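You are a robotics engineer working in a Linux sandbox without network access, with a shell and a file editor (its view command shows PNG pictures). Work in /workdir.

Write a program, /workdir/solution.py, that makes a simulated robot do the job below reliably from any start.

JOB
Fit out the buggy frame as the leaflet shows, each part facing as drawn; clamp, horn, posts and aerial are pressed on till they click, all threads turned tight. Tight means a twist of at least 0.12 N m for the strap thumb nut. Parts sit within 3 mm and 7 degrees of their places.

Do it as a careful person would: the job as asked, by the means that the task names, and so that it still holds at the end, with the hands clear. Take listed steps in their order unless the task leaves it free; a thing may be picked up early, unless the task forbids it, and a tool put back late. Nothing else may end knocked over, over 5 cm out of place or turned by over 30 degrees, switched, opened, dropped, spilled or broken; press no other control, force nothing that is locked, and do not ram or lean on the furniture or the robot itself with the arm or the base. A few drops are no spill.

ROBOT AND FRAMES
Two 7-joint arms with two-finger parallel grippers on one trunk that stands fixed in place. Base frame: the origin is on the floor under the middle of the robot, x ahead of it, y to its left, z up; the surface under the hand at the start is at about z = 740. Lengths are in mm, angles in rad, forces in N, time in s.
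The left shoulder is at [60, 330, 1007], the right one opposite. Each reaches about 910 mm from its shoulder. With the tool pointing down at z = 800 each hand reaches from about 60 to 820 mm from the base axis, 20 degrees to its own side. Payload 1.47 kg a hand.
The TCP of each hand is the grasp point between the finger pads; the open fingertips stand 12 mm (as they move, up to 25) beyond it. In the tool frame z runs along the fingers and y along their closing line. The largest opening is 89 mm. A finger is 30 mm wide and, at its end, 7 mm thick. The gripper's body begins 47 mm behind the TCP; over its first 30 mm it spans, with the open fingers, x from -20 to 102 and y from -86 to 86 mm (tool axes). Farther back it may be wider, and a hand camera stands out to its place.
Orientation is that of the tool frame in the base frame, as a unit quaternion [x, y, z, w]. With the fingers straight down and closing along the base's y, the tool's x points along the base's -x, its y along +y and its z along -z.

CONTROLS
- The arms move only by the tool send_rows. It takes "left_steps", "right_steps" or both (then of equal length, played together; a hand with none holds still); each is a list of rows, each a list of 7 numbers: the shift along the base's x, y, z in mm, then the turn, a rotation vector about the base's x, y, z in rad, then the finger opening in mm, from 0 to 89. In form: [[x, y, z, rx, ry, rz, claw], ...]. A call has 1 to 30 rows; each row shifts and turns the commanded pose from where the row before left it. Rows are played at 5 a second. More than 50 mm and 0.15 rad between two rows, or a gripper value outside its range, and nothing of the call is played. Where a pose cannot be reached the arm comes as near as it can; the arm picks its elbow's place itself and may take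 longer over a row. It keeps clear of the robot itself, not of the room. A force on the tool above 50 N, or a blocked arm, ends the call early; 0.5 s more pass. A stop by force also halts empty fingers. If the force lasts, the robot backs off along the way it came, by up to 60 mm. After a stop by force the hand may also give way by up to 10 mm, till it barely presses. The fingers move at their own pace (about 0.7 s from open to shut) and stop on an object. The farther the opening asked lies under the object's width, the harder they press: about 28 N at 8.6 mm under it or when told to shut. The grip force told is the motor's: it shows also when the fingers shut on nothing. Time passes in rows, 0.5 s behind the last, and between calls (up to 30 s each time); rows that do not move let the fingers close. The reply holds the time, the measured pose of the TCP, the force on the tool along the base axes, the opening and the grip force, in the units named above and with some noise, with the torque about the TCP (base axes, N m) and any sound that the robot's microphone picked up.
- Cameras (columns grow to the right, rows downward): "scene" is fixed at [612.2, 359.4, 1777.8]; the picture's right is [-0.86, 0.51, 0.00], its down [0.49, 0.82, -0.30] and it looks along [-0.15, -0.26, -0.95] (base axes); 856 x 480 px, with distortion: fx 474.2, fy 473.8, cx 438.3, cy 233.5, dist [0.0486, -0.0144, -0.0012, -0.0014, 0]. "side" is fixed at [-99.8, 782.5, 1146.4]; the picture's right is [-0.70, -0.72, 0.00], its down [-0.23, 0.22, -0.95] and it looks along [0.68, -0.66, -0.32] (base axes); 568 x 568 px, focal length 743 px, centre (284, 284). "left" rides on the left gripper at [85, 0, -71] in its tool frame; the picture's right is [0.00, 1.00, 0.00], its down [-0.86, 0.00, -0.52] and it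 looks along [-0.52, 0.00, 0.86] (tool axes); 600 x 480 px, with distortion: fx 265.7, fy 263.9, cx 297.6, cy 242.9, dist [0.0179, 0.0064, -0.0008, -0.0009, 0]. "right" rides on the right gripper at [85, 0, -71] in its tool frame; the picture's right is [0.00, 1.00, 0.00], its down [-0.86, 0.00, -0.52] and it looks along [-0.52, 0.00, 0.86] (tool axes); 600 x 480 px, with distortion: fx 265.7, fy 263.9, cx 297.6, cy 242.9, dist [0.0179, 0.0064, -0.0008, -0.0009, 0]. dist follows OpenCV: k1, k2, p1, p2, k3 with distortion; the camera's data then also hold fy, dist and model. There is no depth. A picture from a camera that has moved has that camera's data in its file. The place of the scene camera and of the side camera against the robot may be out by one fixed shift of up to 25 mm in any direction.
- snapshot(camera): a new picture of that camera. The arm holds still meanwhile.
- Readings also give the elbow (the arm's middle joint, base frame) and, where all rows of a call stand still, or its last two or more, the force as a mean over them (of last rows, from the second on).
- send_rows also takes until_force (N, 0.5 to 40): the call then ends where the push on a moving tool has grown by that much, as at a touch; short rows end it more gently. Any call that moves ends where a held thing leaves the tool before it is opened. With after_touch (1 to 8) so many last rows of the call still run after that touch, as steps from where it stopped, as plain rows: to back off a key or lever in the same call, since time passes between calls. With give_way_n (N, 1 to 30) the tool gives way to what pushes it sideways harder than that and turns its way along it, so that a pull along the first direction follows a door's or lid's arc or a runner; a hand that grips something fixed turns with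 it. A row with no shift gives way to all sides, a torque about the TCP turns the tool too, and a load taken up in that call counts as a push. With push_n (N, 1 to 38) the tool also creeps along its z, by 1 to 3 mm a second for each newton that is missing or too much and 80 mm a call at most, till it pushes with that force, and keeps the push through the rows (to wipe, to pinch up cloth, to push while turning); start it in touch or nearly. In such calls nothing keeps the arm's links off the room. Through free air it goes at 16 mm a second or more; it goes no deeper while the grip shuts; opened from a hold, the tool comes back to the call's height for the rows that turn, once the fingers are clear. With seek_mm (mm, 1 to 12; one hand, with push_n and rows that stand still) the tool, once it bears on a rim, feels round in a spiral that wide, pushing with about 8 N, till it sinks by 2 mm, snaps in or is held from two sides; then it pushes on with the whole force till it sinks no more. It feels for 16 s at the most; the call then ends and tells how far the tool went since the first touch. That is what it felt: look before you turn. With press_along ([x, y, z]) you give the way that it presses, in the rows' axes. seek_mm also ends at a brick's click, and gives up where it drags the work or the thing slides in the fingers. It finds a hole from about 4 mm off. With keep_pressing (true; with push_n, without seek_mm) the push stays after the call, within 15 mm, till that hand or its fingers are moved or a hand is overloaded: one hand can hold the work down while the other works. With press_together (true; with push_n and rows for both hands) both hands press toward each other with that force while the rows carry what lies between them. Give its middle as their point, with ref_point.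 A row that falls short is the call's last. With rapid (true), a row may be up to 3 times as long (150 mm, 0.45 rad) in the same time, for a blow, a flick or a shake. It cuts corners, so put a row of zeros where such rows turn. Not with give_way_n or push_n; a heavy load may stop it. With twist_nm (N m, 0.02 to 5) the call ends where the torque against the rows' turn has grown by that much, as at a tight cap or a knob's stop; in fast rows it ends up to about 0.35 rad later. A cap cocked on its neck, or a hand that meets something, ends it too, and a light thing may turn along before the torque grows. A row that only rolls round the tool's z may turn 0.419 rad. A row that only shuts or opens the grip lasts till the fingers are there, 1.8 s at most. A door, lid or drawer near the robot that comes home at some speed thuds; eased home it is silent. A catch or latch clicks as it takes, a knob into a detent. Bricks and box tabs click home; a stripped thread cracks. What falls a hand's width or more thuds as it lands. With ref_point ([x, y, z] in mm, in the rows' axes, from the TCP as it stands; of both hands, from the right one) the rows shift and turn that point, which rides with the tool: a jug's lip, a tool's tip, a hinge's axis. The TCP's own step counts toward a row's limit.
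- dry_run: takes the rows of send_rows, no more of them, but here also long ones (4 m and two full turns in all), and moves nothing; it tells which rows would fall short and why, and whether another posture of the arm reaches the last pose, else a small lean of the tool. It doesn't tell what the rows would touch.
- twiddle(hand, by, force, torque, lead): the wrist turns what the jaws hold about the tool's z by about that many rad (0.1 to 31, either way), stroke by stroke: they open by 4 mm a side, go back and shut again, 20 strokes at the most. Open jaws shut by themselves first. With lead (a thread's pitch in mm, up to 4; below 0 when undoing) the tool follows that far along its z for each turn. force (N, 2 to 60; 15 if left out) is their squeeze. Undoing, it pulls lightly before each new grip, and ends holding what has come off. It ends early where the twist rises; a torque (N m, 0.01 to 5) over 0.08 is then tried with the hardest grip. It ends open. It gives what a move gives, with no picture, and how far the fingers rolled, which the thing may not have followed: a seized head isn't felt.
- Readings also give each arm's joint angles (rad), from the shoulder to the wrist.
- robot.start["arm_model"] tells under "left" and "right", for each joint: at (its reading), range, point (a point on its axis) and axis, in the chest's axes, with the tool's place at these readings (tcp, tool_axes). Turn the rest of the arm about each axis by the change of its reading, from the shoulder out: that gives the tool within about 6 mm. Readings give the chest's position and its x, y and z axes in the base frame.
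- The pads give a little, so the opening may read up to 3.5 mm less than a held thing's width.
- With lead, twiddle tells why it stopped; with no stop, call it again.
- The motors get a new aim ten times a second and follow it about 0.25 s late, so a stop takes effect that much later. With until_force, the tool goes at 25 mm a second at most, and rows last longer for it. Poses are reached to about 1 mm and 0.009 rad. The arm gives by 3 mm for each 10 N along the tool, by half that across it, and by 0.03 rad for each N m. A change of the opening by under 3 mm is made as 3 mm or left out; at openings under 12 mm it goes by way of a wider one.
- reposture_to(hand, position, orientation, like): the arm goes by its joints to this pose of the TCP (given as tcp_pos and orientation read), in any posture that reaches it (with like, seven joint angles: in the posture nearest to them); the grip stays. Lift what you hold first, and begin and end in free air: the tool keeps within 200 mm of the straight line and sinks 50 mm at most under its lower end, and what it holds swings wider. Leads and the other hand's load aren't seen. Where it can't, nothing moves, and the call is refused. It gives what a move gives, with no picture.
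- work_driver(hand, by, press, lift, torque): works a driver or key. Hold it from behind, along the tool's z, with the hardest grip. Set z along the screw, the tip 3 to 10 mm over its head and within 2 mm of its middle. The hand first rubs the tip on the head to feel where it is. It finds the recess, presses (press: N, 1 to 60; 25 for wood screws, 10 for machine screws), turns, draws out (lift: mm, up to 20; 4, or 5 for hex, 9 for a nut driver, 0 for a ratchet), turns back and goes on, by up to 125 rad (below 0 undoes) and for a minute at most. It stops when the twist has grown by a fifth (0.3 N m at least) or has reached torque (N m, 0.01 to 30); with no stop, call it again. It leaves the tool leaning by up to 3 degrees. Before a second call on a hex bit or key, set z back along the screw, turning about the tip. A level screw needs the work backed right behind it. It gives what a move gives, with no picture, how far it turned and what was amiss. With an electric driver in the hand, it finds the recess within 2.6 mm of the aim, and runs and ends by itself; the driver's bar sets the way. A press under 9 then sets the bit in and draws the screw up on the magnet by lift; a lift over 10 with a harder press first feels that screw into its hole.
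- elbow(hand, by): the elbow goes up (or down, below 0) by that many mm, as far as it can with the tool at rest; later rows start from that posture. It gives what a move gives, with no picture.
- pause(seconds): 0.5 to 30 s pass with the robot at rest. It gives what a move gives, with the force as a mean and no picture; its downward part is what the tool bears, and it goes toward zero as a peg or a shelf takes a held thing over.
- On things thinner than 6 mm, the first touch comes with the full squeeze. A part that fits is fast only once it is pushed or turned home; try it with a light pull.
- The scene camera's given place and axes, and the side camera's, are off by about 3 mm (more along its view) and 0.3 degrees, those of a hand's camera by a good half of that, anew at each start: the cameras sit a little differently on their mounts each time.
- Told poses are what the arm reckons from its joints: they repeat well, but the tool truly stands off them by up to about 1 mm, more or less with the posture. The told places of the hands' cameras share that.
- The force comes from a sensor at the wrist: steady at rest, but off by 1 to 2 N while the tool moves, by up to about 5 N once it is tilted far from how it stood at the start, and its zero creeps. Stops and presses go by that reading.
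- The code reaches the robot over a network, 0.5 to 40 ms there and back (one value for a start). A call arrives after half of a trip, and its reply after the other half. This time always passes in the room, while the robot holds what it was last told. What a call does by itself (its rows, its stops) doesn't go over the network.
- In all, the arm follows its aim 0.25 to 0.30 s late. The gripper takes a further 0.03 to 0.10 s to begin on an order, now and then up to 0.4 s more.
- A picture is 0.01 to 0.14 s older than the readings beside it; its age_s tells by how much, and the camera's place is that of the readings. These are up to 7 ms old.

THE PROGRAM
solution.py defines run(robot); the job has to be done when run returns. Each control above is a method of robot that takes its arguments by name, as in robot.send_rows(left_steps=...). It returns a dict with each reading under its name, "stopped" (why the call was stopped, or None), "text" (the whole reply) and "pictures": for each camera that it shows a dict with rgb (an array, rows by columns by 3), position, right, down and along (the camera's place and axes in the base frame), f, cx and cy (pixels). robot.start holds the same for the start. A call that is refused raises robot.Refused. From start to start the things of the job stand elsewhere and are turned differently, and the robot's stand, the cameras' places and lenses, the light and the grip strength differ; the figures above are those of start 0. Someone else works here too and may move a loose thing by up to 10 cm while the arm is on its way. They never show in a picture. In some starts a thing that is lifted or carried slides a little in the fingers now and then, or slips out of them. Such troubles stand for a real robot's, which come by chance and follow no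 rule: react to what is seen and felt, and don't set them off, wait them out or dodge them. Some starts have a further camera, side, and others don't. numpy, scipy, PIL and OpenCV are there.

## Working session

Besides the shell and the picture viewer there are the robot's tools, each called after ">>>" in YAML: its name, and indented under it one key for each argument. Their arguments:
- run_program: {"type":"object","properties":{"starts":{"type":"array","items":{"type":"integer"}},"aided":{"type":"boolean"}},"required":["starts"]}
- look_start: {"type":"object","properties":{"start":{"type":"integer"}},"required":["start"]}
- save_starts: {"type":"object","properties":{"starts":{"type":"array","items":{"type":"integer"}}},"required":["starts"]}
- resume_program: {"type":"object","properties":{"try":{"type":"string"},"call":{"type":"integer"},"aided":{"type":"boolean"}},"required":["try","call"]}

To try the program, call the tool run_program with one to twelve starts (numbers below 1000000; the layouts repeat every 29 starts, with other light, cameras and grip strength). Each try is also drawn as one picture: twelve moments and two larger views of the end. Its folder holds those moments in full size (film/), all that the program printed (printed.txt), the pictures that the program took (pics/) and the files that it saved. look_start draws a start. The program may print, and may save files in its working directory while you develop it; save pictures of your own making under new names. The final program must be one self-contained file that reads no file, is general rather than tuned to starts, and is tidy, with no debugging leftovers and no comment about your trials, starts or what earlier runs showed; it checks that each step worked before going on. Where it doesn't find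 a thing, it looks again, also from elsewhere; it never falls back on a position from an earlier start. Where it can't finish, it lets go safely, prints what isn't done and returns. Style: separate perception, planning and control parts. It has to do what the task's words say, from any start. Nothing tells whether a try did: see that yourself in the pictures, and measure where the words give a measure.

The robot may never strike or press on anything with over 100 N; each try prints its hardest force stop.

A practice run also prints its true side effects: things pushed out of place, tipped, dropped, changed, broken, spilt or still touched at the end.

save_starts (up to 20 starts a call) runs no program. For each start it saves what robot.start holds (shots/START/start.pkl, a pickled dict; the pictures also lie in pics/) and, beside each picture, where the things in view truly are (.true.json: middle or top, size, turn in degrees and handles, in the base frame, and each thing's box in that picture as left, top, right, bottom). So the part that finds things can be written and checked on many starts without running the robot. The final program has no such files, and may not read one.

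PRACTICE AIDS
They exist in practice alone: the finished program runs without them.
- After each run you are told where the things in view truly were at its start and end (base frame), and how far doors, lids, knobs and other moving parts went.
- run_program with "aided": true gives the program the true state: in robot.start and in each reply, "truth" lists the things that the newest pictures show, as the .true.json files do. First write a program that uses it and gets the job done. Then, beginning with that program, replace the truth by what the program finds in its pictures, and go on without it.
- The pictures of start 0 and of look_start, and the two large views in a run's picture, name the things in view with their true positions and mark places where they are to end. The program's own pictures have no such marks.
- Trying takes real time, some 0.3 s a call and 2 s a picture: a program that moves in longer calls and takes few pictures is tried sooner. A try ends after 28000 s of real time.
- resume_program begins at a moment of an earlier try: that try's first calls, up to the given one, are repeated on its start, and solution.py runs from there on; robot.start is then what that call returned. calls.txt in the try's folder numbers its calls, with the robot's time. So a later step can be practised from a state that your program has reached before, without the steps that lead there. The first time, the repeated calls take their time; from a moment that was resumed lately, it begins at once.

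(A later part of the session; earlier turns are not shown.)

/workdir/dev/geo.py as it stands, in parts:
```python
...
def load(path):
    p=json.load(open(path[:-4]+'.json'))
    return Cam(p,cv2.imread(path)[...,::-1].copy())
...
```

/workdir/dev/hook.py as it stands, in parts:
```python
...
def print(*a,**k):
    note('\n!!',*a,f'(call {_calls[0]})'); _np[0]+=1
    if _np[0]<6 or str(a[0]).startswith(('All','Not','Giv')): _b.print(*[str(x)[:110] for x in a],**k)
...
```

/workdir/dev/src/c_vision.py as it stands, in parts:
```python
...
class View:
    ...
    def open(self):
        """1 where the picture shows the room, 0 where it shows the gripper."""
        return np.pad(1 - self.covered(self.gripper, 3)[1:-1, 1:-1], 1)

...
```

```bash
cd /workdir && cat dev/src/f_control.py | sed -n 1,420p
```

```text
# ======================================================================================
# Control
# ======================================================================================

TABLE = 740.0
TIGHT = 0.18  # N m, the twist that the thumb nuts are turned to
PITCH = 1.0   # mm, of their thread
RUN_DOWN = 27  # rad that a started nut turns at least before it bears on the strap
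PRESS = 40    # N, the most that a clicking part is pushed with
SETTLE = 8    # N, a push that a part does not yet slide in the fingers under
GIVE = 0.4    # mm that the arm gives for each N
# Where a part is tried round its seat if it does not go in at once.
SPOTS = [1.1 * np.array([i + j / 2, 0.9 * j, 0]) for i in range(-3, 4) for j in range(-3, 4)]


class Mishap(Exception):
    """A move or a check went wrong; the step can be tried anew."""


# A picture that the reckoning cannot cope with is dealt with like a mishap.
TROUBLES = (Mishap, ArithmeticError, LookupError, ValueError, cv2.error)


class Hand:
    """One arm with its gripper and camera."""

    def __init__(self, robot, side):
        self.robot, self.side = robot, side
        self.out = 1 if side == "left" else -1
        self.arm, self.camera = Arm(robot.start, side), Camera()
        self.thing = self.hold = self.width = None  # what it holds, its pose in the tool's axes, its width
        self.anchor = None                          # that pose as it was gripped, or last seen to have moved
        self.square = False                         # whether that grip is good for seating the thing
        self.parked = self.clicked = False
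        self.claw = 89.0
        self.read(robot.start)

    def read(self, reply):
        self.reply = reply
        orientation = Rotation.from_quat(reply[self.side + "_orientation"])
        self.tool = pose(reply[self.side + "_tcp_pos"], orientation.as_matrix())
        self.angles = np.array(reply[self.side + "_joint angles"])
        self.opening = reply[self.side + "_opening"]
        self.load = reply[self.side + "_contact_force"][2]
        self.clicked |= any(sound in str(reply.get("heard")) for sound in ("snap", "click"))
        if self.thing:
            self.thing.place = self.tool @ self.hold

    def order(self, control, **arguments):
        """Uses one of the robot's controls; tells why it stopped early, if it did."""
        try:
            self.read(getattr(self.robot, control)(**arguments))
        except self.robot.Refused as refusal:
            raise Mishap(f"the robot refused: {refusal}") from refusal
        return self.reply["stopped"]

    @property
    def slipped(self):
        """Whether the fingers have shut much farther than on the thing that they should hold."""
        return self.thing is not None and self.opening < self.width - min(6, self.width / 2)

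    def rows(self, tools):
        return [[*(b[:3, 3] - a[:3, 3]), *rotvec_of(b[:3, :3] @ a[:3, :3].T), self.claw]
                for a, b in zip([self.tool] + tools, tools)]

    def can_follow(self, tools):
        """Whether the robot reckons that the arm gets through these poses."""
        rows = self.rows(tools[::-1][::len(tools) // 30 + 1][::-1])
        try:
            return "fall short" not in self.robot.dry_run(**{self.side + "_steps": rows})["text"]
        except self.robot.Refused:
            return False

    def play(self, tools, claw=None, **options):
        """Goes through poses of the tool, one for each row; tells why it stopped early, if it did."""
        self.claw = self.claw if claw is None else float(np.clip(claw, 0, 89))
        self.parked = False
        rows = self.rows(tools)
        for first in range(0, len(rows), 30):
            stopped = self.order("send_rows", **{self.side + "_steps": rows[first:first + 30]}, **options)
            if self.slipped:
                raise Mishap(f"the {self.thing.name} slipped")
            if stopped:
                return stopped
        return None

    def follow(self, tools, claw=None):
        """Goes through poses in free air and comes to rest at the last one."""
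        stopped = self.play(tools + tools[-1:], claw)
        if stopped:
            raise Mishap(f"the {self.side} hand was {stopped}")
        if np.linalg.norm(self.tool[:3, 3] - tools[-1][:3, 3]) > 6 or angle_between(self.tool, tools[-1]) > 0.06:
            note("short", tools[-1][:3, 3].round(), tools[-1][:3, 2].round(2), self.tool[:3, 3].round(), round(angle_between(self.tool, tools[-1]), 2), self.angles.round(2), brief(self.reply))  # DEV
            raise Mishap(f"the {self.side} hand fell short")

    def go(self, goal, claw=None, step=30):
        self.follow(between(self.tool, goal, step=step) or [goal], claw)

    def feel(self, goal, force, step):
        """Goes to a pose till it touches; tells whether it did."""
        return bool(self.play(between(self.tool, goal, step=step) or [goal], until_force=force))

    def hover(self, goal):
        """Goes to a pose close by, and corrects what the joints' friction leaves."""
        for _ in range(3):
            self.go(goal)
            if np.linalg.norm(self.tool[:2, 3] - goal[:2, 3]) < 0.35:
                break

    def press(self, force, depth):
        """Presses down from a touch till just after a click, with that force at most and no deeper than depth.

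        The arm gives outward under such a load, so the aim leans inward, and any drift is steered out.
        """
        start = aim = self.tool[:3, 3]
        unloaded, down = self.load, 0.17 * unit((self.arm.shoulder - start) * (1, 1, 0)) - Z
        for _ in range(16):
            last = self.clicked
            step = (3 if self.load < unloaded + 30 else 1.5) * down + (start - self.tool[:3, 3]) * (0.7, 0.7, 0)
            aim = aim + step
            if self.play([shifted(self.tool, step)] * 2):
                return
            note(f"({self.load:.0f}N {self.tool[2, 3] - start[2]:.1f}{' click' * self.clicked})", end=" ")  # DEV
            if last or self.load > unloaded + force or self.tool[2, 3] < start[2] - depth:
                break
        note("press", (self.tool[:3, 3] - start).round(1), self.reply[self.side + "_contact_force"], self.clicked)  # DEV
        self.play([shifted(self.tool, share * (self.tool[:3, 3] - aim)) for share in (0.4, 0.8, 1, 1)])

    def start_thread(self, unloaded):
        """Gives the held nut its first turn under a light push; tells by a light pull whether it has taken."""
        pushing, axis = shifted(self.tool, -2.5 * Z), self.thing.middle
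        turns = [turned(pushing, -angle * Z, axis) for angle in np.linspace(0, 2.5, 20)]
        self.play(turns + [shifted(turns[-1], 2.1 * Z)] * 2)
        note("pull", round(unloaded - self.load, 1), (self.tool[:3, 3] - pushing[:3, 3] - 2.5 * Z).round(1), end=" ")  # DEV
        for _ in range(6):
            self.play([shifted(self.tool, 1.5 * Z)] * 3)
            pull = unloaded - self.load
            note(f"({pull:.1f}N {self.tool[2, 3] - pushing[2, 3] - 2.5:.1f})", end=" ")  # DEV
            if pull > 3:
                self.play([shifted(self.tool, -(1 + GIVE * pull) * Z)] * 2)
                return True
        return False

    def grip(self, claw):
        self.play([self.tool] * 2, claw)

    def still_holds(self):
        """Shuts the fingers anew on the held thing; tells whether it is still between them."""
        self.order("send_rows", **{self.side + "_steps": [[0] * 7] * 2})
        note("still", self.opening, end=" ")  # DEV
        if self.opening < self.width - 3.5:
            self.width, self.square = self.opening + 1, False
        return self.opening > 1.5

    def look(self):
        picture = self.robot.snapshot(camera=self.side)["pictures"][self.side]
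        return View(picture, self.camera, self.tool, self.opening)

    def raise_elbow(self):
        if 0.5 < abs(self.angles[2]) < np.pi - 0.5:
            self.order("elbow", hand=self.side, by=150)


class Lookout:
    """Takes the hands about, and keeps the scene up to date with their cameras."""

    # Where the left hand looks from at first: place, yaw and lean. The right one mirrors it.
    SURVEY = [((340, 130, 980), 0, 0), ((340, 390, 980), 0.6, 0), ((540, 300, 1000), 1.57, 0),
              ((540, 50, 1000), 1.57, 0), ((590, 130, 1040), 3.14, 0.42), ((590, 400, 1040), 3.14, 0.42)]

    def __init__(self, robot):
        self.robot = robot
        self.hands = {side: Hand(robot, side) for side in ("left", "right")}
        self.scene = None

    @property
    def holder(self):
        return next((hand for hand in self.hands.values() if hand.thing), None)

    def travel(self, hand, goal, claw=None):
        for other in self.hands.values():
            if other is not hand:
                self.park(other)
        self.move(hand, goal, claw)

    def route(self, hand, goal, claw=None):
        """The best way to a pose, and whether the arm can follow it."""
        if self.scene is None:
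            winding = hand.arm.winding(hand.tool, hand.angles, goal, hand.arm.solve(goal[None])[0][0])
            return between(hand.tool, goal, winding) or [goal], True
        load = few_points(hand.thing.kind.shape, hand.hold, 150) if hand.thing else None
        openings = [hand.opening] if claw is None or abs(claw - hand.opening) < 3 else [hand.opening, claw]
        choices = ways(hand.arm, hand.tool, hand.angles, goal, openings, load, Terrain(self.scene, hand.thing))
        best = next(choices)
        good = next(filter(hand.can_follow, itertools.chain([best], itertools.islice(choices, 14))), None)
        note(*["route", good is not None] * (good is not best), end=" " * (good is not best))  # DEV
        return good or best, good is not None

    def unwind(self, hand):
        """Takes a hand high up before its shoulder, and the arm into its usual posture."""
        x, y, _ = hand.tool[:3, 3]
        high = tool_pose((np.clip(x, 380, 480), hand.out * max(hand.out * y, 80), 1020), lean_and_yaw(hand.tool)[1])
        hand.play(self.route(hand, high)[0])
        if hand.tool[2, 3] > 900:
            with contextlib.suppress(Mishap):
                hand.order("reposture_to", hand=hand.side, position=list(high[:3, 3]),
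                           orientation=list(Rotation.from_matrix(high[:3, :3]).as_quat()),
                           like=list(hand.arm.solve(high[None])[0][0]))
        note("unwound", hand.angles.round(2), brief(hand.reply))  # DEV

    def move(self, hand, goal, claw=None):
        hand.raise_elbow()
        tools, good = self.route(hand, goal, claw)
        if not good or (abs(hand.angles[2]) > 1.4 and not hand.thing):
            self.unwind(hand)
            tools, _ = self.route(hand, goal, claw)
        try:
            hand.follow(tools, claw)
        except Mishap:
            if not hand.slipped:
                hand.arm.barred.append(goal)
            raise

    def park(self, hand):
        if not hand.parked:
            yaw = hand.out * np.clip(hand.out * lean_and_yaw(hand.tool)[1], 0.7, 3.0)
            self.move(hand, tool_pose(PARK * (1, hand.out, 1), yaw))
            hand.parked = True

    def survey(self):
        """Looks the table over with both hands and finds the things on it; again, from elsewhere, if need be."""
        views = []
        for aside in (0, 40, 80):
            for hand in self.hands.values():
                own = []
                for (x, y, z), yaw, lean in self.SURVEY:
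                    self.travel(hand, tool_pose((x, (y + aside) * hand.out, z), yaw * hand.out, -lean * Y), 89)
                    own.append(hand.look())
                hand.camera.calibrate(own)
                views += own
            self.scene = Scene(views, TABLE)
            self.scene.take_stock(views)
            if self.scene.named("frame"):
                return
        raise Mishap("the frame is not found")

    def look_at(self, point, distance, earlier=()):
        """A view of a point, if a hand can get one; a hand that holds something keeps the turn."""
        hands = [self.holder] if self.holder else self.hands.values()
        for farther in (0, 60):
            hand, tool = vantage(hands, Terrain(self.scene, hands[0].thing if self.holder else None), point,
                                 distance + farther, [view.eye for view in earlier])
            if hand:
                self.travel(hand, tool, None if hand.thing else 89)
                return [hand.look()]
        return []

    def look_twice(self, point):
        """Two close views of a point, from different sides."""
        views = self.look_at(point, 170)
        return views + self.look_at(point, 170, views)

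    def sightings(self, name):
        """What may be a missing thing: at and round where it was lost, then round the frame, the faint ones last."""
        scene = self.scene
        middle = np.r_[scene.named("frame")[0].middle[:2], scene.level]
        lost = [np.r_[place[:2], scene.level] for place in scene.lost.get(name, [])]
        points = [middle + (x, y, 0) for x in (-220, -30, 160) for y in (-350, -120, 110, 340)]
        points.sort(key=lambda point: np.linalg.norm(point - (lost or [middle])[-1]))
        region = ROUGH.grown(scene.top, 24) * ROUGH.around(middle, 540) * (scene.unknown < scene.level + 60)
        region *= np.abs(ROUGH.centres[..., 1] - middle[1]) < 470
        for place in lost:
            if sum(np.linalg.norm(place - other) < 15 for other in lost) > 2:
                region *= 1 - ROUGH.around(place, 25)
        haunts, scene.haunts = scene.haunts, []
        for thing, place in itertools.product(haunts, lost[-1:]):
            if thing.name == name and (region * ROUGH.around(place, 25))[ROUGH.index(thing.middle)]:
                yield thing
        views, faint = [], []
        for point, clear in [(point, 0.35) for point in 3 * lost[-1:]] + [(point, 0.5) for point in points]:
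            views = views[-2:] + self.look_at(point, 250, views[-2:])
            if views:
                scene.review(views[-1], point)
                for thing in scene.spot([name], views[-1:], region * ROUGH.around(point, 220), 0.35, usual=False):
                    if thing.score > clear:
                        region *= 1 - ROUGH.around(thing.middle, 12)
                        yield thing
                    else:
                        faint.append(thing)
        for thing in sorted(faint, key=lambda thing: -thing.score):
            if region[ROUGH.index(thing.middle)]:
                region *= 1 - ROUGH.around(thing.middle, 20)
                yield thing

    def hunt(self, name):
        """Finds a missing thing: the first sighting that close views bear out, or else the likeliest one."""
        studied = []
        for thing in self.sightings(name):
            note("hunted", name, thing.middle.round(), round(thing.score, 2))  # DEV
            self.scene.things.append(thing)
            try:
                views = self.look_twice(thing.middle)
                studied += [thing] if views and self.scene.refit(thing, views) else []
            finally:
                self.scene.things.remove(thing)
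            note("studied", thing in studied, round(thing.score, 2), true_places(self, thing))  # DEV
            if thing in studied and thing.score > 0.52:
                break
        if not studied:
            raise Mishap(f"the {name} is not found")
        self.scene.add([max(studied, key=lambda thing: thing.score)])

    def study(self, thing):
        """Fits a thing that may lean to two close views."""
        views = self.look_twice(thing.middle)
        before = thing.place  # DEV
        if views and not self.scene.refit(thing, views):
            self.lose(thing, views)
        note_fit("studied", Fit(thing.place, thing.score), before, thing.middle); note(true_places(self, thing))  # DEV

    def lose(self, thing, views):
        """Gives up a thing's place, and looks for it in the views round there."""
        self.scene.forget(thing)
        self.scene.find([thing.name], views, ROUGH.around(thing.middle, 130), 0.6)
        raise Mishap(f"the {thing.name} is not where it was")

    def check_frame(self, view, near, play):
        """Brings the frame's pose up to date from a close view; tells whether that shows it."""
        frame = self.scene.named("frame")[0]
        fit = fit_pose(frame.kind.shape, frame.place, [view], play * np.array([1, 1, 0.2, 0.001, 0.001, 0.006]),
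                       [view.gripper + self.scene.bodies(frame)], pivot=carry(inverse(frame.place), near),
                       reach=int(3 + 4 * play))
        note_fit("frame", fit, frame.place, near)  # DEV
        if fit.share > 0.3:
            self.scene.move_frame(fit.place)
        return fit.share > 0.3

    def find_frame(self):
        """Looks for the frame from high above."""
        frame = self.scene.named("frame")[0]
        found = search("frame", frame.kind.rests, self.look_at(frame.middle, 300), ROUGH.around(frame.middle, 170),
                       np.full(ROUGH.size, self.scene.level), [], 4)
        if found and found[0].score > 0.3:
            note_fit("found frame", Fit(found[0].place, found[0].score), frame.place, frame.middle)  # DEV
            self.scene.move_frame(found[0].place)

    def check_hold(self, hand, view):
        """Measures how the held thing lies in the fingers, in which it may have slid down or tipped."""
        thing, pads = hand.thing, (fingertip(hand.opening) - 6) * Z
        fit = fit_held(Thing(thing.name, hand.tool @ hand.anchor), view, carry(hand.tool, pads),
                       self.scene.bodies(thing))
        note_fit("held", Fit(inverse(hand.tool) @ fit.place, fit.share), hand.hold, pads)  # DEV
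        hold = inverse(hand.tool) @ fit.place
        tipped = angle_between(hold, hand.hold) > 0.2
        slid = np.linalg.norm(carry(hold @ inverse(hand.hold), pads) - pads) > 2.8
        if fit.share > 0.3:
            hand.hold, thing.place = hold, fit.place
            hand.anchor = hold if tipped or slid else hand.anchor
        note(true_places(self, thing))  # DEV
        if hand.square and (tipped or fit.share < 0.15):
            hand.square = False
            raise Mishap(f"the {thing.name} is no longer square in the fingers")
        if fit.share > 0.3 and (tipped or slid):
            raise Mishap(f"the {thing.name} moved in the fingers")


class Handler(Lookout):
    """Picks things up and puts them down."""

    def __init__(self, robot):
        super().__init__(robot)
        self.shunned = []  # poses of the tool that went wrong with the present part

    def plan(self, thing, step):
        """The next leg for a thing, lying or held."""
        for grips in ("square", "skew", "cramped")[bool(self.holder and not self.holder.square):]:
            if leg := Planner(self.hands, self.scene, thing, step, self.shunned, grips).plan():
                return leg
        if not self.holder:
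            self.scene.forget(thing)
        raise Mishap(f"there is no way to take the {thing.name} to its seat")

    def approach(self, thing, step):
        """Brings a hand over the thing and measures where that lies; gives the leg to go with it."""
        if self.scene.unsettled(thing):
            self.study(thing)
        leg = self.plan(thing, step)
        for _ in range(4):
            hand, before = self.hands[leg.side], thing.place
            over, terrain = leg.source @ leg.grip @ pose(-60 * Z), Terrain(self.scene, thing)
            claws = np.minimum(leg.width + np.array([34, 24, PLAY, 6]), 89)
            self.travel(hand, over, next((c for c in claws if terrain.gaps(over[None], c) > 4), claws[-1]))
            view = hand.look()
            self.scene.review(view, thing.middle, thing)
            if not self.scene.refit(thing, [view]):
                self.lose(thing, [view])
            note_fit("lying", Fit(thing.place, thing.score), before, thing.middle); note(true_places(self, thing))  # DEV
            leg.source = thing.place @ inverse(before) @ leg.source
            if (np.linalg.norm(thing.place[:3, 3] - before[:3, 3]) < 12 and angle_between(thing.place, before) < 0.2
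                    and Terrain(self.scene, thing).room(leg.source @ leg.grip, leg.width)):
                return leg
            leg = self.plan(thing, step)
        raise Mishap(f"no grip on the {thing.name} holds good")

    def grasp(self, thing, leg):
        """Goes down to a thing and grips it; gives the hand, and the load that it felt while empty."""
        hand, goal = self.hands[leg.side], leg.source @ leg.grip
        note(f"== {thing.name}: {leg.side} w{leg.width:.1f} last {leg.last} square {leg.square} cost {leg.cost:.1f} t={hand.reply['clock']}", [round(np.degrees(np.arccos(np.clip(-(p @ leg.grip)[2, 2], -1, 1)))) for p in (leg.source, leg.target)], end=" ")  # DEV
        wide = leg.width + Terrain(self.scene, thing).room(goal, leg.width)
        hand.go(goal @ pose(-45 * Z), wide)
        unloaded = hand.load
        touched = hand.feel(goal, 4, 4)
        if np.linalg.norm(hand.tool[:3, 3] - goal[:3, 3]) < 3:
            if touched:
                hand.go(shifted(hand.tool, 0.8 * Z))
            hand.grip(0)
            note("grip", hand.opening, touched)  # DEV
            least = leg.width - min(4, leg.width / 2) if leg.square else 2
```

```bash
cd /workdir && cat dev/src/f_control.py | sed -n 420,730p
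```

```text
            least = leg.width - min(4, leg.width / 2) if leg.square else 2
            if least < hand.opening < leg.width + 2.5:
                off = carry(inverse(hand.tool), goal[:3, 3]) * (1, 0, 1)
                hand.thing, hand.hold = thing, pose(off) @ inverse(leg.grip)
                hand.width, hand.square = leg.width if leg.square else hand.opening + 1, leg.square
                if not leg.square:  # the fingers have drawn it to their middle
                    hand.hold[1, 3] -= carry(hand.hold, thing.kind.shape.middle)[1]
                hand.anchor = hand.hold
                return hand, unloaded
            hand.grip(wide)
        note("missed by", (hand.tool[:3, 3] - goal[:3, 3]).round(1))  # DEV
        self.shunned.append(goal)
        self.scene.forget(thing)
        hand.go(hand.tool @ pose(-60 * Z))
        raise Mishap(f"the fingers missed the {thing.name}")

    def pick(self, thing, leg):
        """Grips a thing, lifts it and measures how it is held."""
        hand, unloaded = self.grasp(thing, leg)
        gripping = hand.tool
        hand.go(shifted(gripping, 16 * Z), step=6)
        note(f"weight {unloaded - hand.load:.1f}", end=" ")  # DEV
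        if unloaded - hand.load > thing.kind.weight + 2:
            self.shunned.append(gripping)
            hand.go(gripping, step=6)
            self.let_go(hand)
            self.check_frame(hand.look(), thing.middle, 3)
            raise Mishap(f"something else comes up with the {thing.name}")
        hand.go(shifted(gripping, 45 * Z))
        self.check_hold(hand, hand.look())

    def let_go(self, hand):
        """Opens a little till the thing is at rest, then as far as there is room, and backs off."""
        room = Terrain(self.scene, hand.thing).room(hand.tool, hand.width)
        hand.thing = None
        hand.play([hand.tool] * 6, hand.width + 3)
        if room > RELEASE:
            hand.grip(hand.width + room)
        hand.play([hand.tool @ pose(-back * Z) for back in (5, 15, 35, 60, 60)])

    def put(self, hand, target):
        """Sets the held thing down on the table."""
        self.travel(hand, shifted(target, 30 * Z) @ inverse(hand.hold))
        view = hand.look()
        self.scene.review(view, hand.thing.middle, hand.thing)
        self.check_hold(hand, view)
        goal = target @ inverse(hand.hold)
        if not hand.feel(shifted(goal, 6 * Z), 5, 4):
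            hand.feel(shifted(goal, -2 * Z), 3, 1)
        note("put", (hand.tool[:3, 3] - goal[:3, 3]).round(1))  # DEV
        self.let_go(hand)

    def put_aside(self, hand, target):
        """Sets the held thing down on the table, and looks how it came to rest."""
        thing = hand.thing
        self.put(hand, target)
        self.scene.forget(thing)
        views = self.look_twice(thing.middle)
        for found in self.scene.find([thing.name], views, ROUGH.around(thing.middle, 50), 0.55, usual=False):
            self.scene.refit(found, views)
            self.scene.lost[thing.name].pop()
            note("rests", round(found.score, 2), found.place[2, :3].round(2), true_places(self, found))  # DEV


class Job(Handler):
    """Fits the parts one after the other."""

    def aim(self, hand, step, variant, play):
        """Measures the frame and the held thing in one view; gives the tool's pose that seats the thing."""
        view = hand.look()
        if not self.check_frame(view, self.scene.seat(step)[:3, 3], play) and play > 1:
            self.find_frame()
            raise Mishap("the frame is not where it was")
        self.check_hold(hand, view)
        return self.scene.seat(step) @ variant @ inverse(hand.hold)

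    def align(self, hand, step, variant):
        """Brings the held thing right over its seat; gives the tool's pose that seats it."""
        self.travel(hand, shifted(self.scene.seat(step) @ variant, (step.entry + 25) * Z) @ inverse(hand.hold))
        goal = self.aim(hand, step, variant, 3)
        for _ in range(3):
            hand.go(shifted(goal, (step.entry + 4) * Z))
            goal = self.aim(hand, step, variant, 0.5)
            if np.linalg.norm(hand.tool[:2, 3] - goal[:2, 3]) < 0.8 and angle_between(hand.tool, goal) < 0.02:
                break
        return goal

    @staticmethod
    def probe(hand, step, goal):
        """Lowers the held thing at its seat, and then round it, till it sinks in; tells whether it did."""
        sunk = {None: 3, "click": 0.65 * step.entry, "thread": step.entry - 0.7}[step.fastening]
        spots = np.array(SPOTS) @ turn(Z * lean_and_yaw(goal)[1]).T
        least, best = np.inf, np.zeros(3)
        for _ in range(13):
            number = np.argmin(np.linalg.norm(spots - best, axis=1) + 0.5 * np.linalg.norm(spots, axis=1))
            spot, spots = spots[number], np.delete(spots, number, 0)
            hand.hover(shifted(goal, spot + (step.entry + 3) * Z))
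            note("over", (hand.tool[:2, 3] - goal[:2, 3]).round(1), end=" ")  # DEV
            hand.feel(shifted(goal, spot - 8 * Z), 3.5, 1.5)
            if sunk < hand.tool[2, 3] - goal[2, 3] < step.entry - 0.5:  # it is partly in, and may only rub
                note("rubs", round(hand.tool[2, 3] - goal[2, 3], 1), end=" ")  # DEV
                hand.feel(shifted(hand.tool, -8 * Z), 4, 1.5)
            height = hand.tool[2, 3] - goal[2, 3]
            note("down", (hand.tool[:3, 3] - goal[:3, 3]).round(1))  # DEV
            if height < sunk or hand.clicked:
                return True
            if height > step.entry + 2.2:  # it meets the rim too early, so it has slid down in the fingers
                hand.hold = inverse(hand.tool) @ shifted(hand.thing.place, (step.entry - height - 1) * Z)
                hand.anchor = hand.hold
                break
            if height < least - 0.6:
                least, best = height, spot
            hand.go(shifted(hand.tool, (step.entry + 3 - height) * Z), step=6)
        return False

    def lower(self, hand, step, variant):
        """Lowers the held thing into its seat; gives the tool's pose that would have it home."""
        for _ in range(2):
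            if step.fastening == "thread":  # the wrist needs room for the nut's first turn
                wrist = hand.arm.solve((self.scene.seat(step) @ variant @ inverse(hand.hold))[None])[0][0, 6]
                variant = variant @ flat_pose(0, 0, 0, max(wrist - 0.2, 0))
            goal = self.align(hand, step, variant)
            unloaded = hand.load
            if self.probe(hand, step, goal) and (step.fastening != "thread" or hand.start_thread(unloaded)):
                return goal
            hand.go(shifted(hand.tool, 15 * Z), step=6)
        hand.square = False
        self.shunned.append(goal)
        raise Mishap(f"the {step.name} does not go into its seat")

    def tighten(self, hand, step):
        """Turns the nut in the fingers down its stud; tells whether it went all the way and is tight."""
        nut, rolled = hand.thing, 0.0
        hand.thing, hand.claw = None, hand.width + 8
        for _ in range(5):
            stopped = hand.order("twiddle", hand=hand.side, by=31, force=15, torque=TIGHT, lead=PITCH)
            note("twiddled", (hand.tool[:3, 3] - self.scene.seat(step)[:3, 3]).round(1), brief(hand.reply))  # DEV
            rolled += hand.reply["fingers rolled"]
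            if "torque" in str(stopped) and rolled > RUN_DOWN:
                hand.thing = nut
                self.let_go(hand)
                return True
            self.check_frame(hand.look(), nut.middle, 2)
            nut.place = self.scene.seat(step)
            hand.feel(tool_pose(nut.place[:3, 3] + (fingertip(hand.width) + 2.2) * Z,
                                lean_and_yaw(hand.tool)[1]), 4, 1.5)
        for _ in range(4):  # it binds: take it off again
            stopped = hand.order("twiddle", hand=hand.side, by=-31, force=15, torque=2 * TIGHT, lead=-PITCH)
            note("undone", (hand.tool[:3, 3] - self.scene.seat(step)[:3, 3]).round(1), hand.opening, brief(hand.reply))  # DEV
            if hand.opening < hand.width + 2:
                hand.thing, hand.claw, hand.square = nut, 0, False
                hand.go(shifted(hand.tool, 30 * Z), step=6)
                break
        return False

    def press_crown(self, hand, step):
        """Presses a part home with the tips of the shut fingers."""
        tool = over_crown(hand.arm, hand.angles, carry(self.scene.seat(step), step.crown))
        self.travel(hand, shifted(tool, 35 * Z), 0)
        hand.hover(shifted(tool, (step.entry + 3) * Z))
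        hand.feel(shifted(tool, -3 * Z), 3, 1.5)
        note("on crown", (hand.tool[:3, 3] - tool[:3, 3]).round(1))  # DEV
        hand.press(PRESS, 6)
        hand.play([shifted(hand.tool, rise * Z) for rise in (10, 25, 40)])
        hand.grip(60)

    def confirm(self, views, thing, step, height=0.0):
        """Measures a thing that was let go on its seat, so high over it; tells whether it sits right.

        A part that is yet to be pressed home may lean; a tall one is measured less closely against the frame.
        """
        self.check_frame(views[0], thing.middle, 3)
        seat = shifted(self.scene.seat(step), height * Z)
        most_off, most_lean = 3.3 if step.name in STAYS else 2.2, 0.2 if step.crown else 0.08
        for least in (0.5, 0.0):
            thing.place = seat
            seen = self.scene.refit(thing, views)
            off, lean, twist = thing.misfit(seat)
            note_fit("seated", Fit(thing.place, thing.score * seen), seat, thing.middle); note(true_places(self, thing))  # DEV
            if seen and thing.score > least and off < most_off and twist < 0.075 and lean < most_lean:
                return True
            if least:
                views = views + self.look_at(thing.middle, 170, views)
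        if not seen:
            self.lose(thing, views)
        return False

    def seat(self, hand, target, step):
        """Sets the held thing into its seat and makes it fast."""
        thing, hand.clicked = hand.thing, False
        goal = self.lower(hand, step, inverse(self.scene.seat(step)) @ target)
        if step.fastening == "thread":
            done = self.tighten(hand, step)
        elif step.crown:
            hand.press(SETTLE, step.entry)
            height = np.clip(hand.tool[2, 3] - goal[2, 3], 1, 3)
            self.let_go(hand)
            if not hand.clicked and self.confirm([hand.look()], thing, step, height):
                self.press_crown(hand, step)
            done = hand.clicked
        elif step.fastening == "click":
            hand.press(PRESS, 9)
            if not hand.clicked:  # it may only stand on the pin, and would fall
                hand.square = False
                self.shunned.append(goal)
                hand.go(shifted(hand.tool, 15 * Z), step=6)
                raise Mishap(f"the {thing.name} does not click")
            self.let_go(hand)
            done = True
        else:
            self.let_go(hand)
            done = self.confirm([hand.look()], thing, step)
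        thing.seated = done
        if step.fastening:
            if done:
                thing.place = self.scene.seat(step)
            self.check_frame(hand.look(), thing.middle, 3)
            note(true_places(self, thing))  # DEV
        if not done:
            raise Mishap(f"the {thing.name} is not home")

    def advance(self, step):
        """Takes a step's part one leg on its way."""
        if self.holder:
            leg = self.plan(self.holder.thing, step)
        else:
            if all(thing.seated for thing in self.scene.named(step.name)):
                self.hunt(step.name)
            thing = min((thing for thing in self.scene.named(step.name) if not thing.seated),
                        key=lambda thing: np.linalg.norm(thing.middle - self.scene.seat(step)[:3, 3]))
            leg = self.approach(thing, step)
            self.scene.haunts = [Thing(thing.name, place) for place in (thing.place, self.scene.seat(step))]
            self.pick(thing, leg)
        if leg.last:
            self.seat(self.holder, leg.target, step)
        else:
            self.put_aside(self.holder, leg.target)

    def fitted(self, step):
        """The thing that is in a step's seat, if there is one."""
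        return next((thing for thing in self.scene.named(step.name)
                     if thing.seated and thing.misfit(self.scene.seat(step))[0] < 10), None)

    def recover(self, step, mishap):
        """Tells of a mishap, and gives up a thing that has left the fingers with it."""
        print(f"{step.name}: {mishap}")
        note(*[__import__("traceback").format_exc()] * (not isinstance(mishap, Mishap)), end="")  # DEV
        if (hand := self.holder) and not hand.still_holds():
            self.scene.forget(hand.thing)
            hand.thing = None

    def fit(self, step):
        """Takes a step's part to its seat, anew after each mishap."""
        self.shunned = []
        for hand in self.hands.values():
            hand.arm.barred = []
        for _ in range(18):
            try:
                self.advance(step)
            except TROUBLES as mishap:
                self.recover(step, mishap)
            if self.fitted(step):
                return
        raise Mishap(f"the {step.name} could not be fitted")

    def recheck(self, step):
        """Sees to it that a part which stands loosely in its slot has stayed upright, or fits it anew."""
        for _ in range(4):
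            try:
                thing = self.fitted(step)
                views = self.look_at(thing.middle, 170)
                if not views or self.confirm(views, thing, step):
                    return
                thing.seated = False
                raise Mishap(f"the {thing.name} leans")
            except TROUBLES as mishap:
                self.recover(step, mishap)
            if not self.fitted(step):
                self.fit(step)
        raise Mishap(f"the {step.name} does not stay upright")

    def withdraw(self):
        """Puts down what is still held, and takes both hands clear."""
        for _ in range(3):
            try:
                if hand := self.holder:
                    leg = Planner(self.hands, self.scene, hand.thing, grips="skew").plan()
                    if leg and hand.still_holds():
                        self.put(hand, leg.target)
                    hand.thing = None
                for hand in self.hands.values():
                    self.park(hand)
                return
            except TROUBLES as mishap:
                print(f"withdrawing: {mishap}")


def run(robot):
    job = Job(robot)
    tasks = [(job.fit, step) for step in STEPS] + [(job.recheck, step) for step in STEPS if step.name in STAYS]
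    try:
        job.survey()
        while tasks:
            task, step = tasks[0]
            task(step)
            tasks.pop(0)
    except TROUBLES as mishap:
        print(f"Giving up: {mishap}.")
    job.withdraw()
    undone = dict.fromkeys(step.name for _, step in tasks)
    print(f"Not done: {', '.join(undone)}." if undone else "All parts are fitted.")
```

```bash
cd /workdir && python3 - <<'E'
import glob,os,json,re,cv2,numpy as np
d='runs/053_start227'
pics=sorted(glob.glob(d+'/pics/*.png'),key=lambda p:int(os.path.basename(p).split('_')[0]))
calls={int(l.split()[0]):l.strip() for l in open(d+'/calls.txt') if l[0].isdigit()}
for p in pics:
    n=int(os.path.basename(p).split('_')[0])
    if 380<n<560:
        j=json.load(open(p[:-4]+'.json'))
        print(os.path.basename(p),calls.get(n),np.round(j['position']),np.round(j['along'],2))
E
```

```text
381_left.png 381 578.4 s elbow [542. 203. 898.] [ 0.52  0.01 -0.85]
387_left.png 387 584.0 s snapshot [543. 202. 884.] [ 0.52  0.01 -0.86]
392_left.png 392 589.8 s send_rows [498.   2. 875.] [-0.01  0.52 -0.85]
396_left.png 396 593.0 s snapshot [497.   2. 878.] [-0.    0.52 -0.85]
405_left.png 405 605.0 s snapshot [497.  29. 912.] [ 0.    0.52 -0.86]
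408_left.png 408 607.6 s snapshot [400. 110. 889.] [ 0.72 -0.11 -0.68]
416_right.png 416 621.4 s send_rows [497. 170. 897.] [ 0.01 -0.52 -0.85]
422_right.png 422 629.6 s send_rows [498. 170. 883.] [ 0.01 -0.52 -0.85]
429_right.png 429 636.8 s snapshot [ 737. -182.  914.] [-0.51  0.   -0.86]
432_right.png 432 640.7 s snapshot [ 631. -137.  908.] [ 0.26 -0.46 -0.85]
435_right.png 435 643.8 s snapshot [ 613. -116.  970.] [ 0.25 -0.46 -0.85]
438_right.png 438 648.0 s snapshot [ 630. -104.  908.] [ 0.   -0.52 -0.86]
441_right.png 441 652.2 s snapshot [ 539. -146.  889.] [ 0.68 -0.19 -0.71]
445_right.png 445 657.2 s dry_run [ 753. -139.  975.] [-0.44 -0.26 -0.86]
448_right.png 448 662.1 s dry_run [ 676. -137.  921.] [-0.44 -0.26 -0.86]
451_right.png 451 665.6 s dry_run [ 582. -122.  917.] [ 0.24 -0.45 -0.86]
454_right.png 454 669.6 s dry_run [ 656. -269.  973.] [-0.    0.51 -0.86]
457_right.png 457 679.8 s send_rows [ 770. -157.  924.] [ 0.42  0.67 -0.61]
460_right.png 460 682.6 s dry_run [819. -46. 982.] [ 0.09 -0.07 -0.99]
463_right.png 463 684.2 s dry_run [581. -79. 971.] [ 0.25 -0.43 -0.87]
466_right.png 466 688.8 s dry_run [ 726. -117.  920.] [-0.26 -0.45 -0.85]
470_right.png 470 693.6 s send_rows [ 623. -132.  908.] [ 0.5  -0.38 -0.77]
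473_right.png 473 697.5 s send_rows [810. -83. 981.] [ 0.   -0.38 -0.92]
476_right.png 476 703.5 s send_rows [ 722. -327.  975.] [-0.45 -0.26 -0.85]
479_right.png 479 704.8 s dry_run [532. -94. 975.] [-0.45 -0.26 -0.86]
482_right.png 482 710.3 s elbow [ 839. -406.  988.] [-0.17  0.24 -0.96]
485_right.png 485 712.3 s snapshot [662.  92. 988.] [-0.22 -0.1  -0.97]
488_right.png 488 715.0 s snapshot [ 503. -441.  976.] [-0.26  0.45 -0.86]
491_right.png 491 720.4 s snapshot [789. -16. 959.] [ 0.02  0.51 -0.86]
494_right.png 494 724.3 s snapshot [543.  93. 976.] [-0.52 -0.01 -0.86]
498_right.png 498 730.0 s dry_run [592. 285. 979.] [ 0.12 -0.02 -0.99]
503_left.png 503 739.0 s snapshot [771. 408. 968.] [ 0.25 -0.52 -0.81]
507_left.png 507 743.0 s send_rows [703. 464. 910.] [ 0.   -0.52 -0.85]
510_left.png 510 748.7 s send_rows [608. 431. 891.] [ 0.68 -0.23 -0.7 ]
513_left.png 513 751.5 s send_rows [418. 395. 976.] [ 0.26 -0.45 -0.86]
516_left.png 516 754.1 s send_rows [458. 441. 923.] [ 0.26 -0.45 -0.85]
519_left.png 519 757.1 s send_rows [544. 389. 923.] [-0.52 -0.   -0.86]
523_left.png 523 759.6 s snapshot [ 362. -297.  921.] [ 0.26  0.45 -0.86]
527_left.png 527 765.5 s dry_run [ 310. -207.  906.] [ 0.64 -0.21 -0.74]
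531_left.png 531 769.6 s send_rows [339. -49. 921.] [ 0.45  0.25 -0.85]
534_left.png 534 773.1 s send_rows [311.  40. 900.] [ 0.6  -0.42 -0.68]
537_left.png 537 780.4 s send_rows [556. 352. 911.] [ 0.26  0.45 -0.86]
540_left.png 540 783.7 s send_rows [643. 401. 911.] [-0.52 -0.   -0.85]
543_left.png 543 787.7 s send_rows [802. -83. 915.] [ 0.06 -0.02 -1.  ]
546_left.png 546 792.0 s send_rows [808. -26. 901.] [ 0.02 -0.51 -0.86]
549_left.png 549 797.9 s snapshot [668. 402. 899.] [-0.52 -0.   -0.85]
553_left.png 553 803.2 s send_rows [682. 406. 899.] [-0.52  0.   -0.85]
```

View /workdir/runs/053_start225/pics/892_right.png

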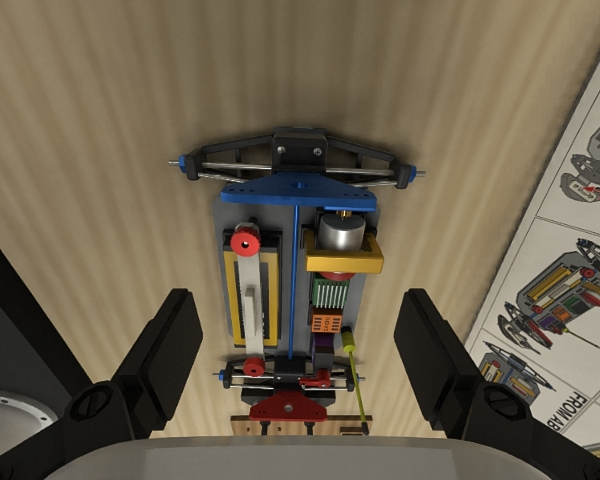

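```bash
cd /workdir && python3 - <<'E'
import glob,os,json,re,cv2,numpy as np
d='runs/053_start227'
pics={int(os.path.basename(p).split('_')[0]):p for p in glob.glob(d+'/pics/*.png')}
sel=[422,429,432,435,438,441,445,448,451,454,457,463,466,470,549,553]
t=[]
for n in sel:
    im=cv2.resize(cv2.imread(pics[n]),(400,320),interpolation=cv2.INTER_AREA); cv2.putText(im,str(n),(4,24),0,0.8,(0,255,255),2); t.append(im)
cv2.imwrite('out/m227.png',np.vstack([np.hstack(t[i:i+4]) for i in range(0,16,4)]))
E
sed -n 395,470p runs/053_start227/calls.txt | tr '\n' ';'
```

```text
395 593.0 s send_rows;396 593.0 s snapshot;397 593.2 s dry_run;398 595.7 s send_rows;399 595.7 s snapshot;400 598.4 s dry_run;401 602.5 s send_rows;402 602.5 s snapshot;403 603.6 s dry_run;404 605.0 s send_rows;405 605.0 s snapshot;406 605.1 s dry_run;407 607.6 s send_rows;408 607.6 s snapshot;409 609.8 s dry_run;410 614.4 s send_rows;411 614.4 s snapshot;412 615.4 s dry_run;413 617.5 s send_rows;414 617.5 s snapshot;415 617.7 s dry_run;416 621.4 s send_rows;417 621.4 s snapshot;418 623.4 s dry_run;419 625.9 s send_rows;420 625.9 s snapshot;421 627.7 s dry_run;422 629.6 s send_rows;423 629.6 s snapshot;424 629.7 s dry_run;425 632.3 s send_rows;426 632.3 s snapshot;427 634.4 s dry_run;428 636.8 s send_rows;429 636.8 s snapshot;430 638.4 s dry_run;431 640.7 s send_rows;432 640.7 s snapshot;433 641.4 s dry_run;434 643.8 s send_rows;435 643.8 s snapshot;436 645.1 s dry_run;437 648.0 s send_rows;438 648.0 s snapshot;439 648.9 s dry_run;440 652.2 s send_rows;441 652.2 s snapshot;442 652.6 s dry_run;443 656.0 s send_rows;444 656.0 s snapshot;445 657.2 s dry_run;446 660.7 s send_rows;447 660.7 s snapshot;448 662.1 s dry_run;449 664.5 s send_rows;450 664.5 s snapshot;451 665.6 s dry_run;452 668.6 s send_rows;453 668.6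 s snapshot;454 669.6 s dry_run;455 675.3 s send_rows;456 675.4 s dry_run;457 679.8 s send_rows;458 679.8 s snapshot;459 682.5 s elbow;460 682.6 s dry_run;461 684.1 s send_rows;462 684.1 s snapshot;463 684.2 s dry_run;464 686.8 s send_rows;465 686.8 s snapshot;466 688.8 s dry_run;467 690.9 s send_rows;468 690.9 s snapshot;469 692.2 s dry_run;470 693.6 s send_rows;
```

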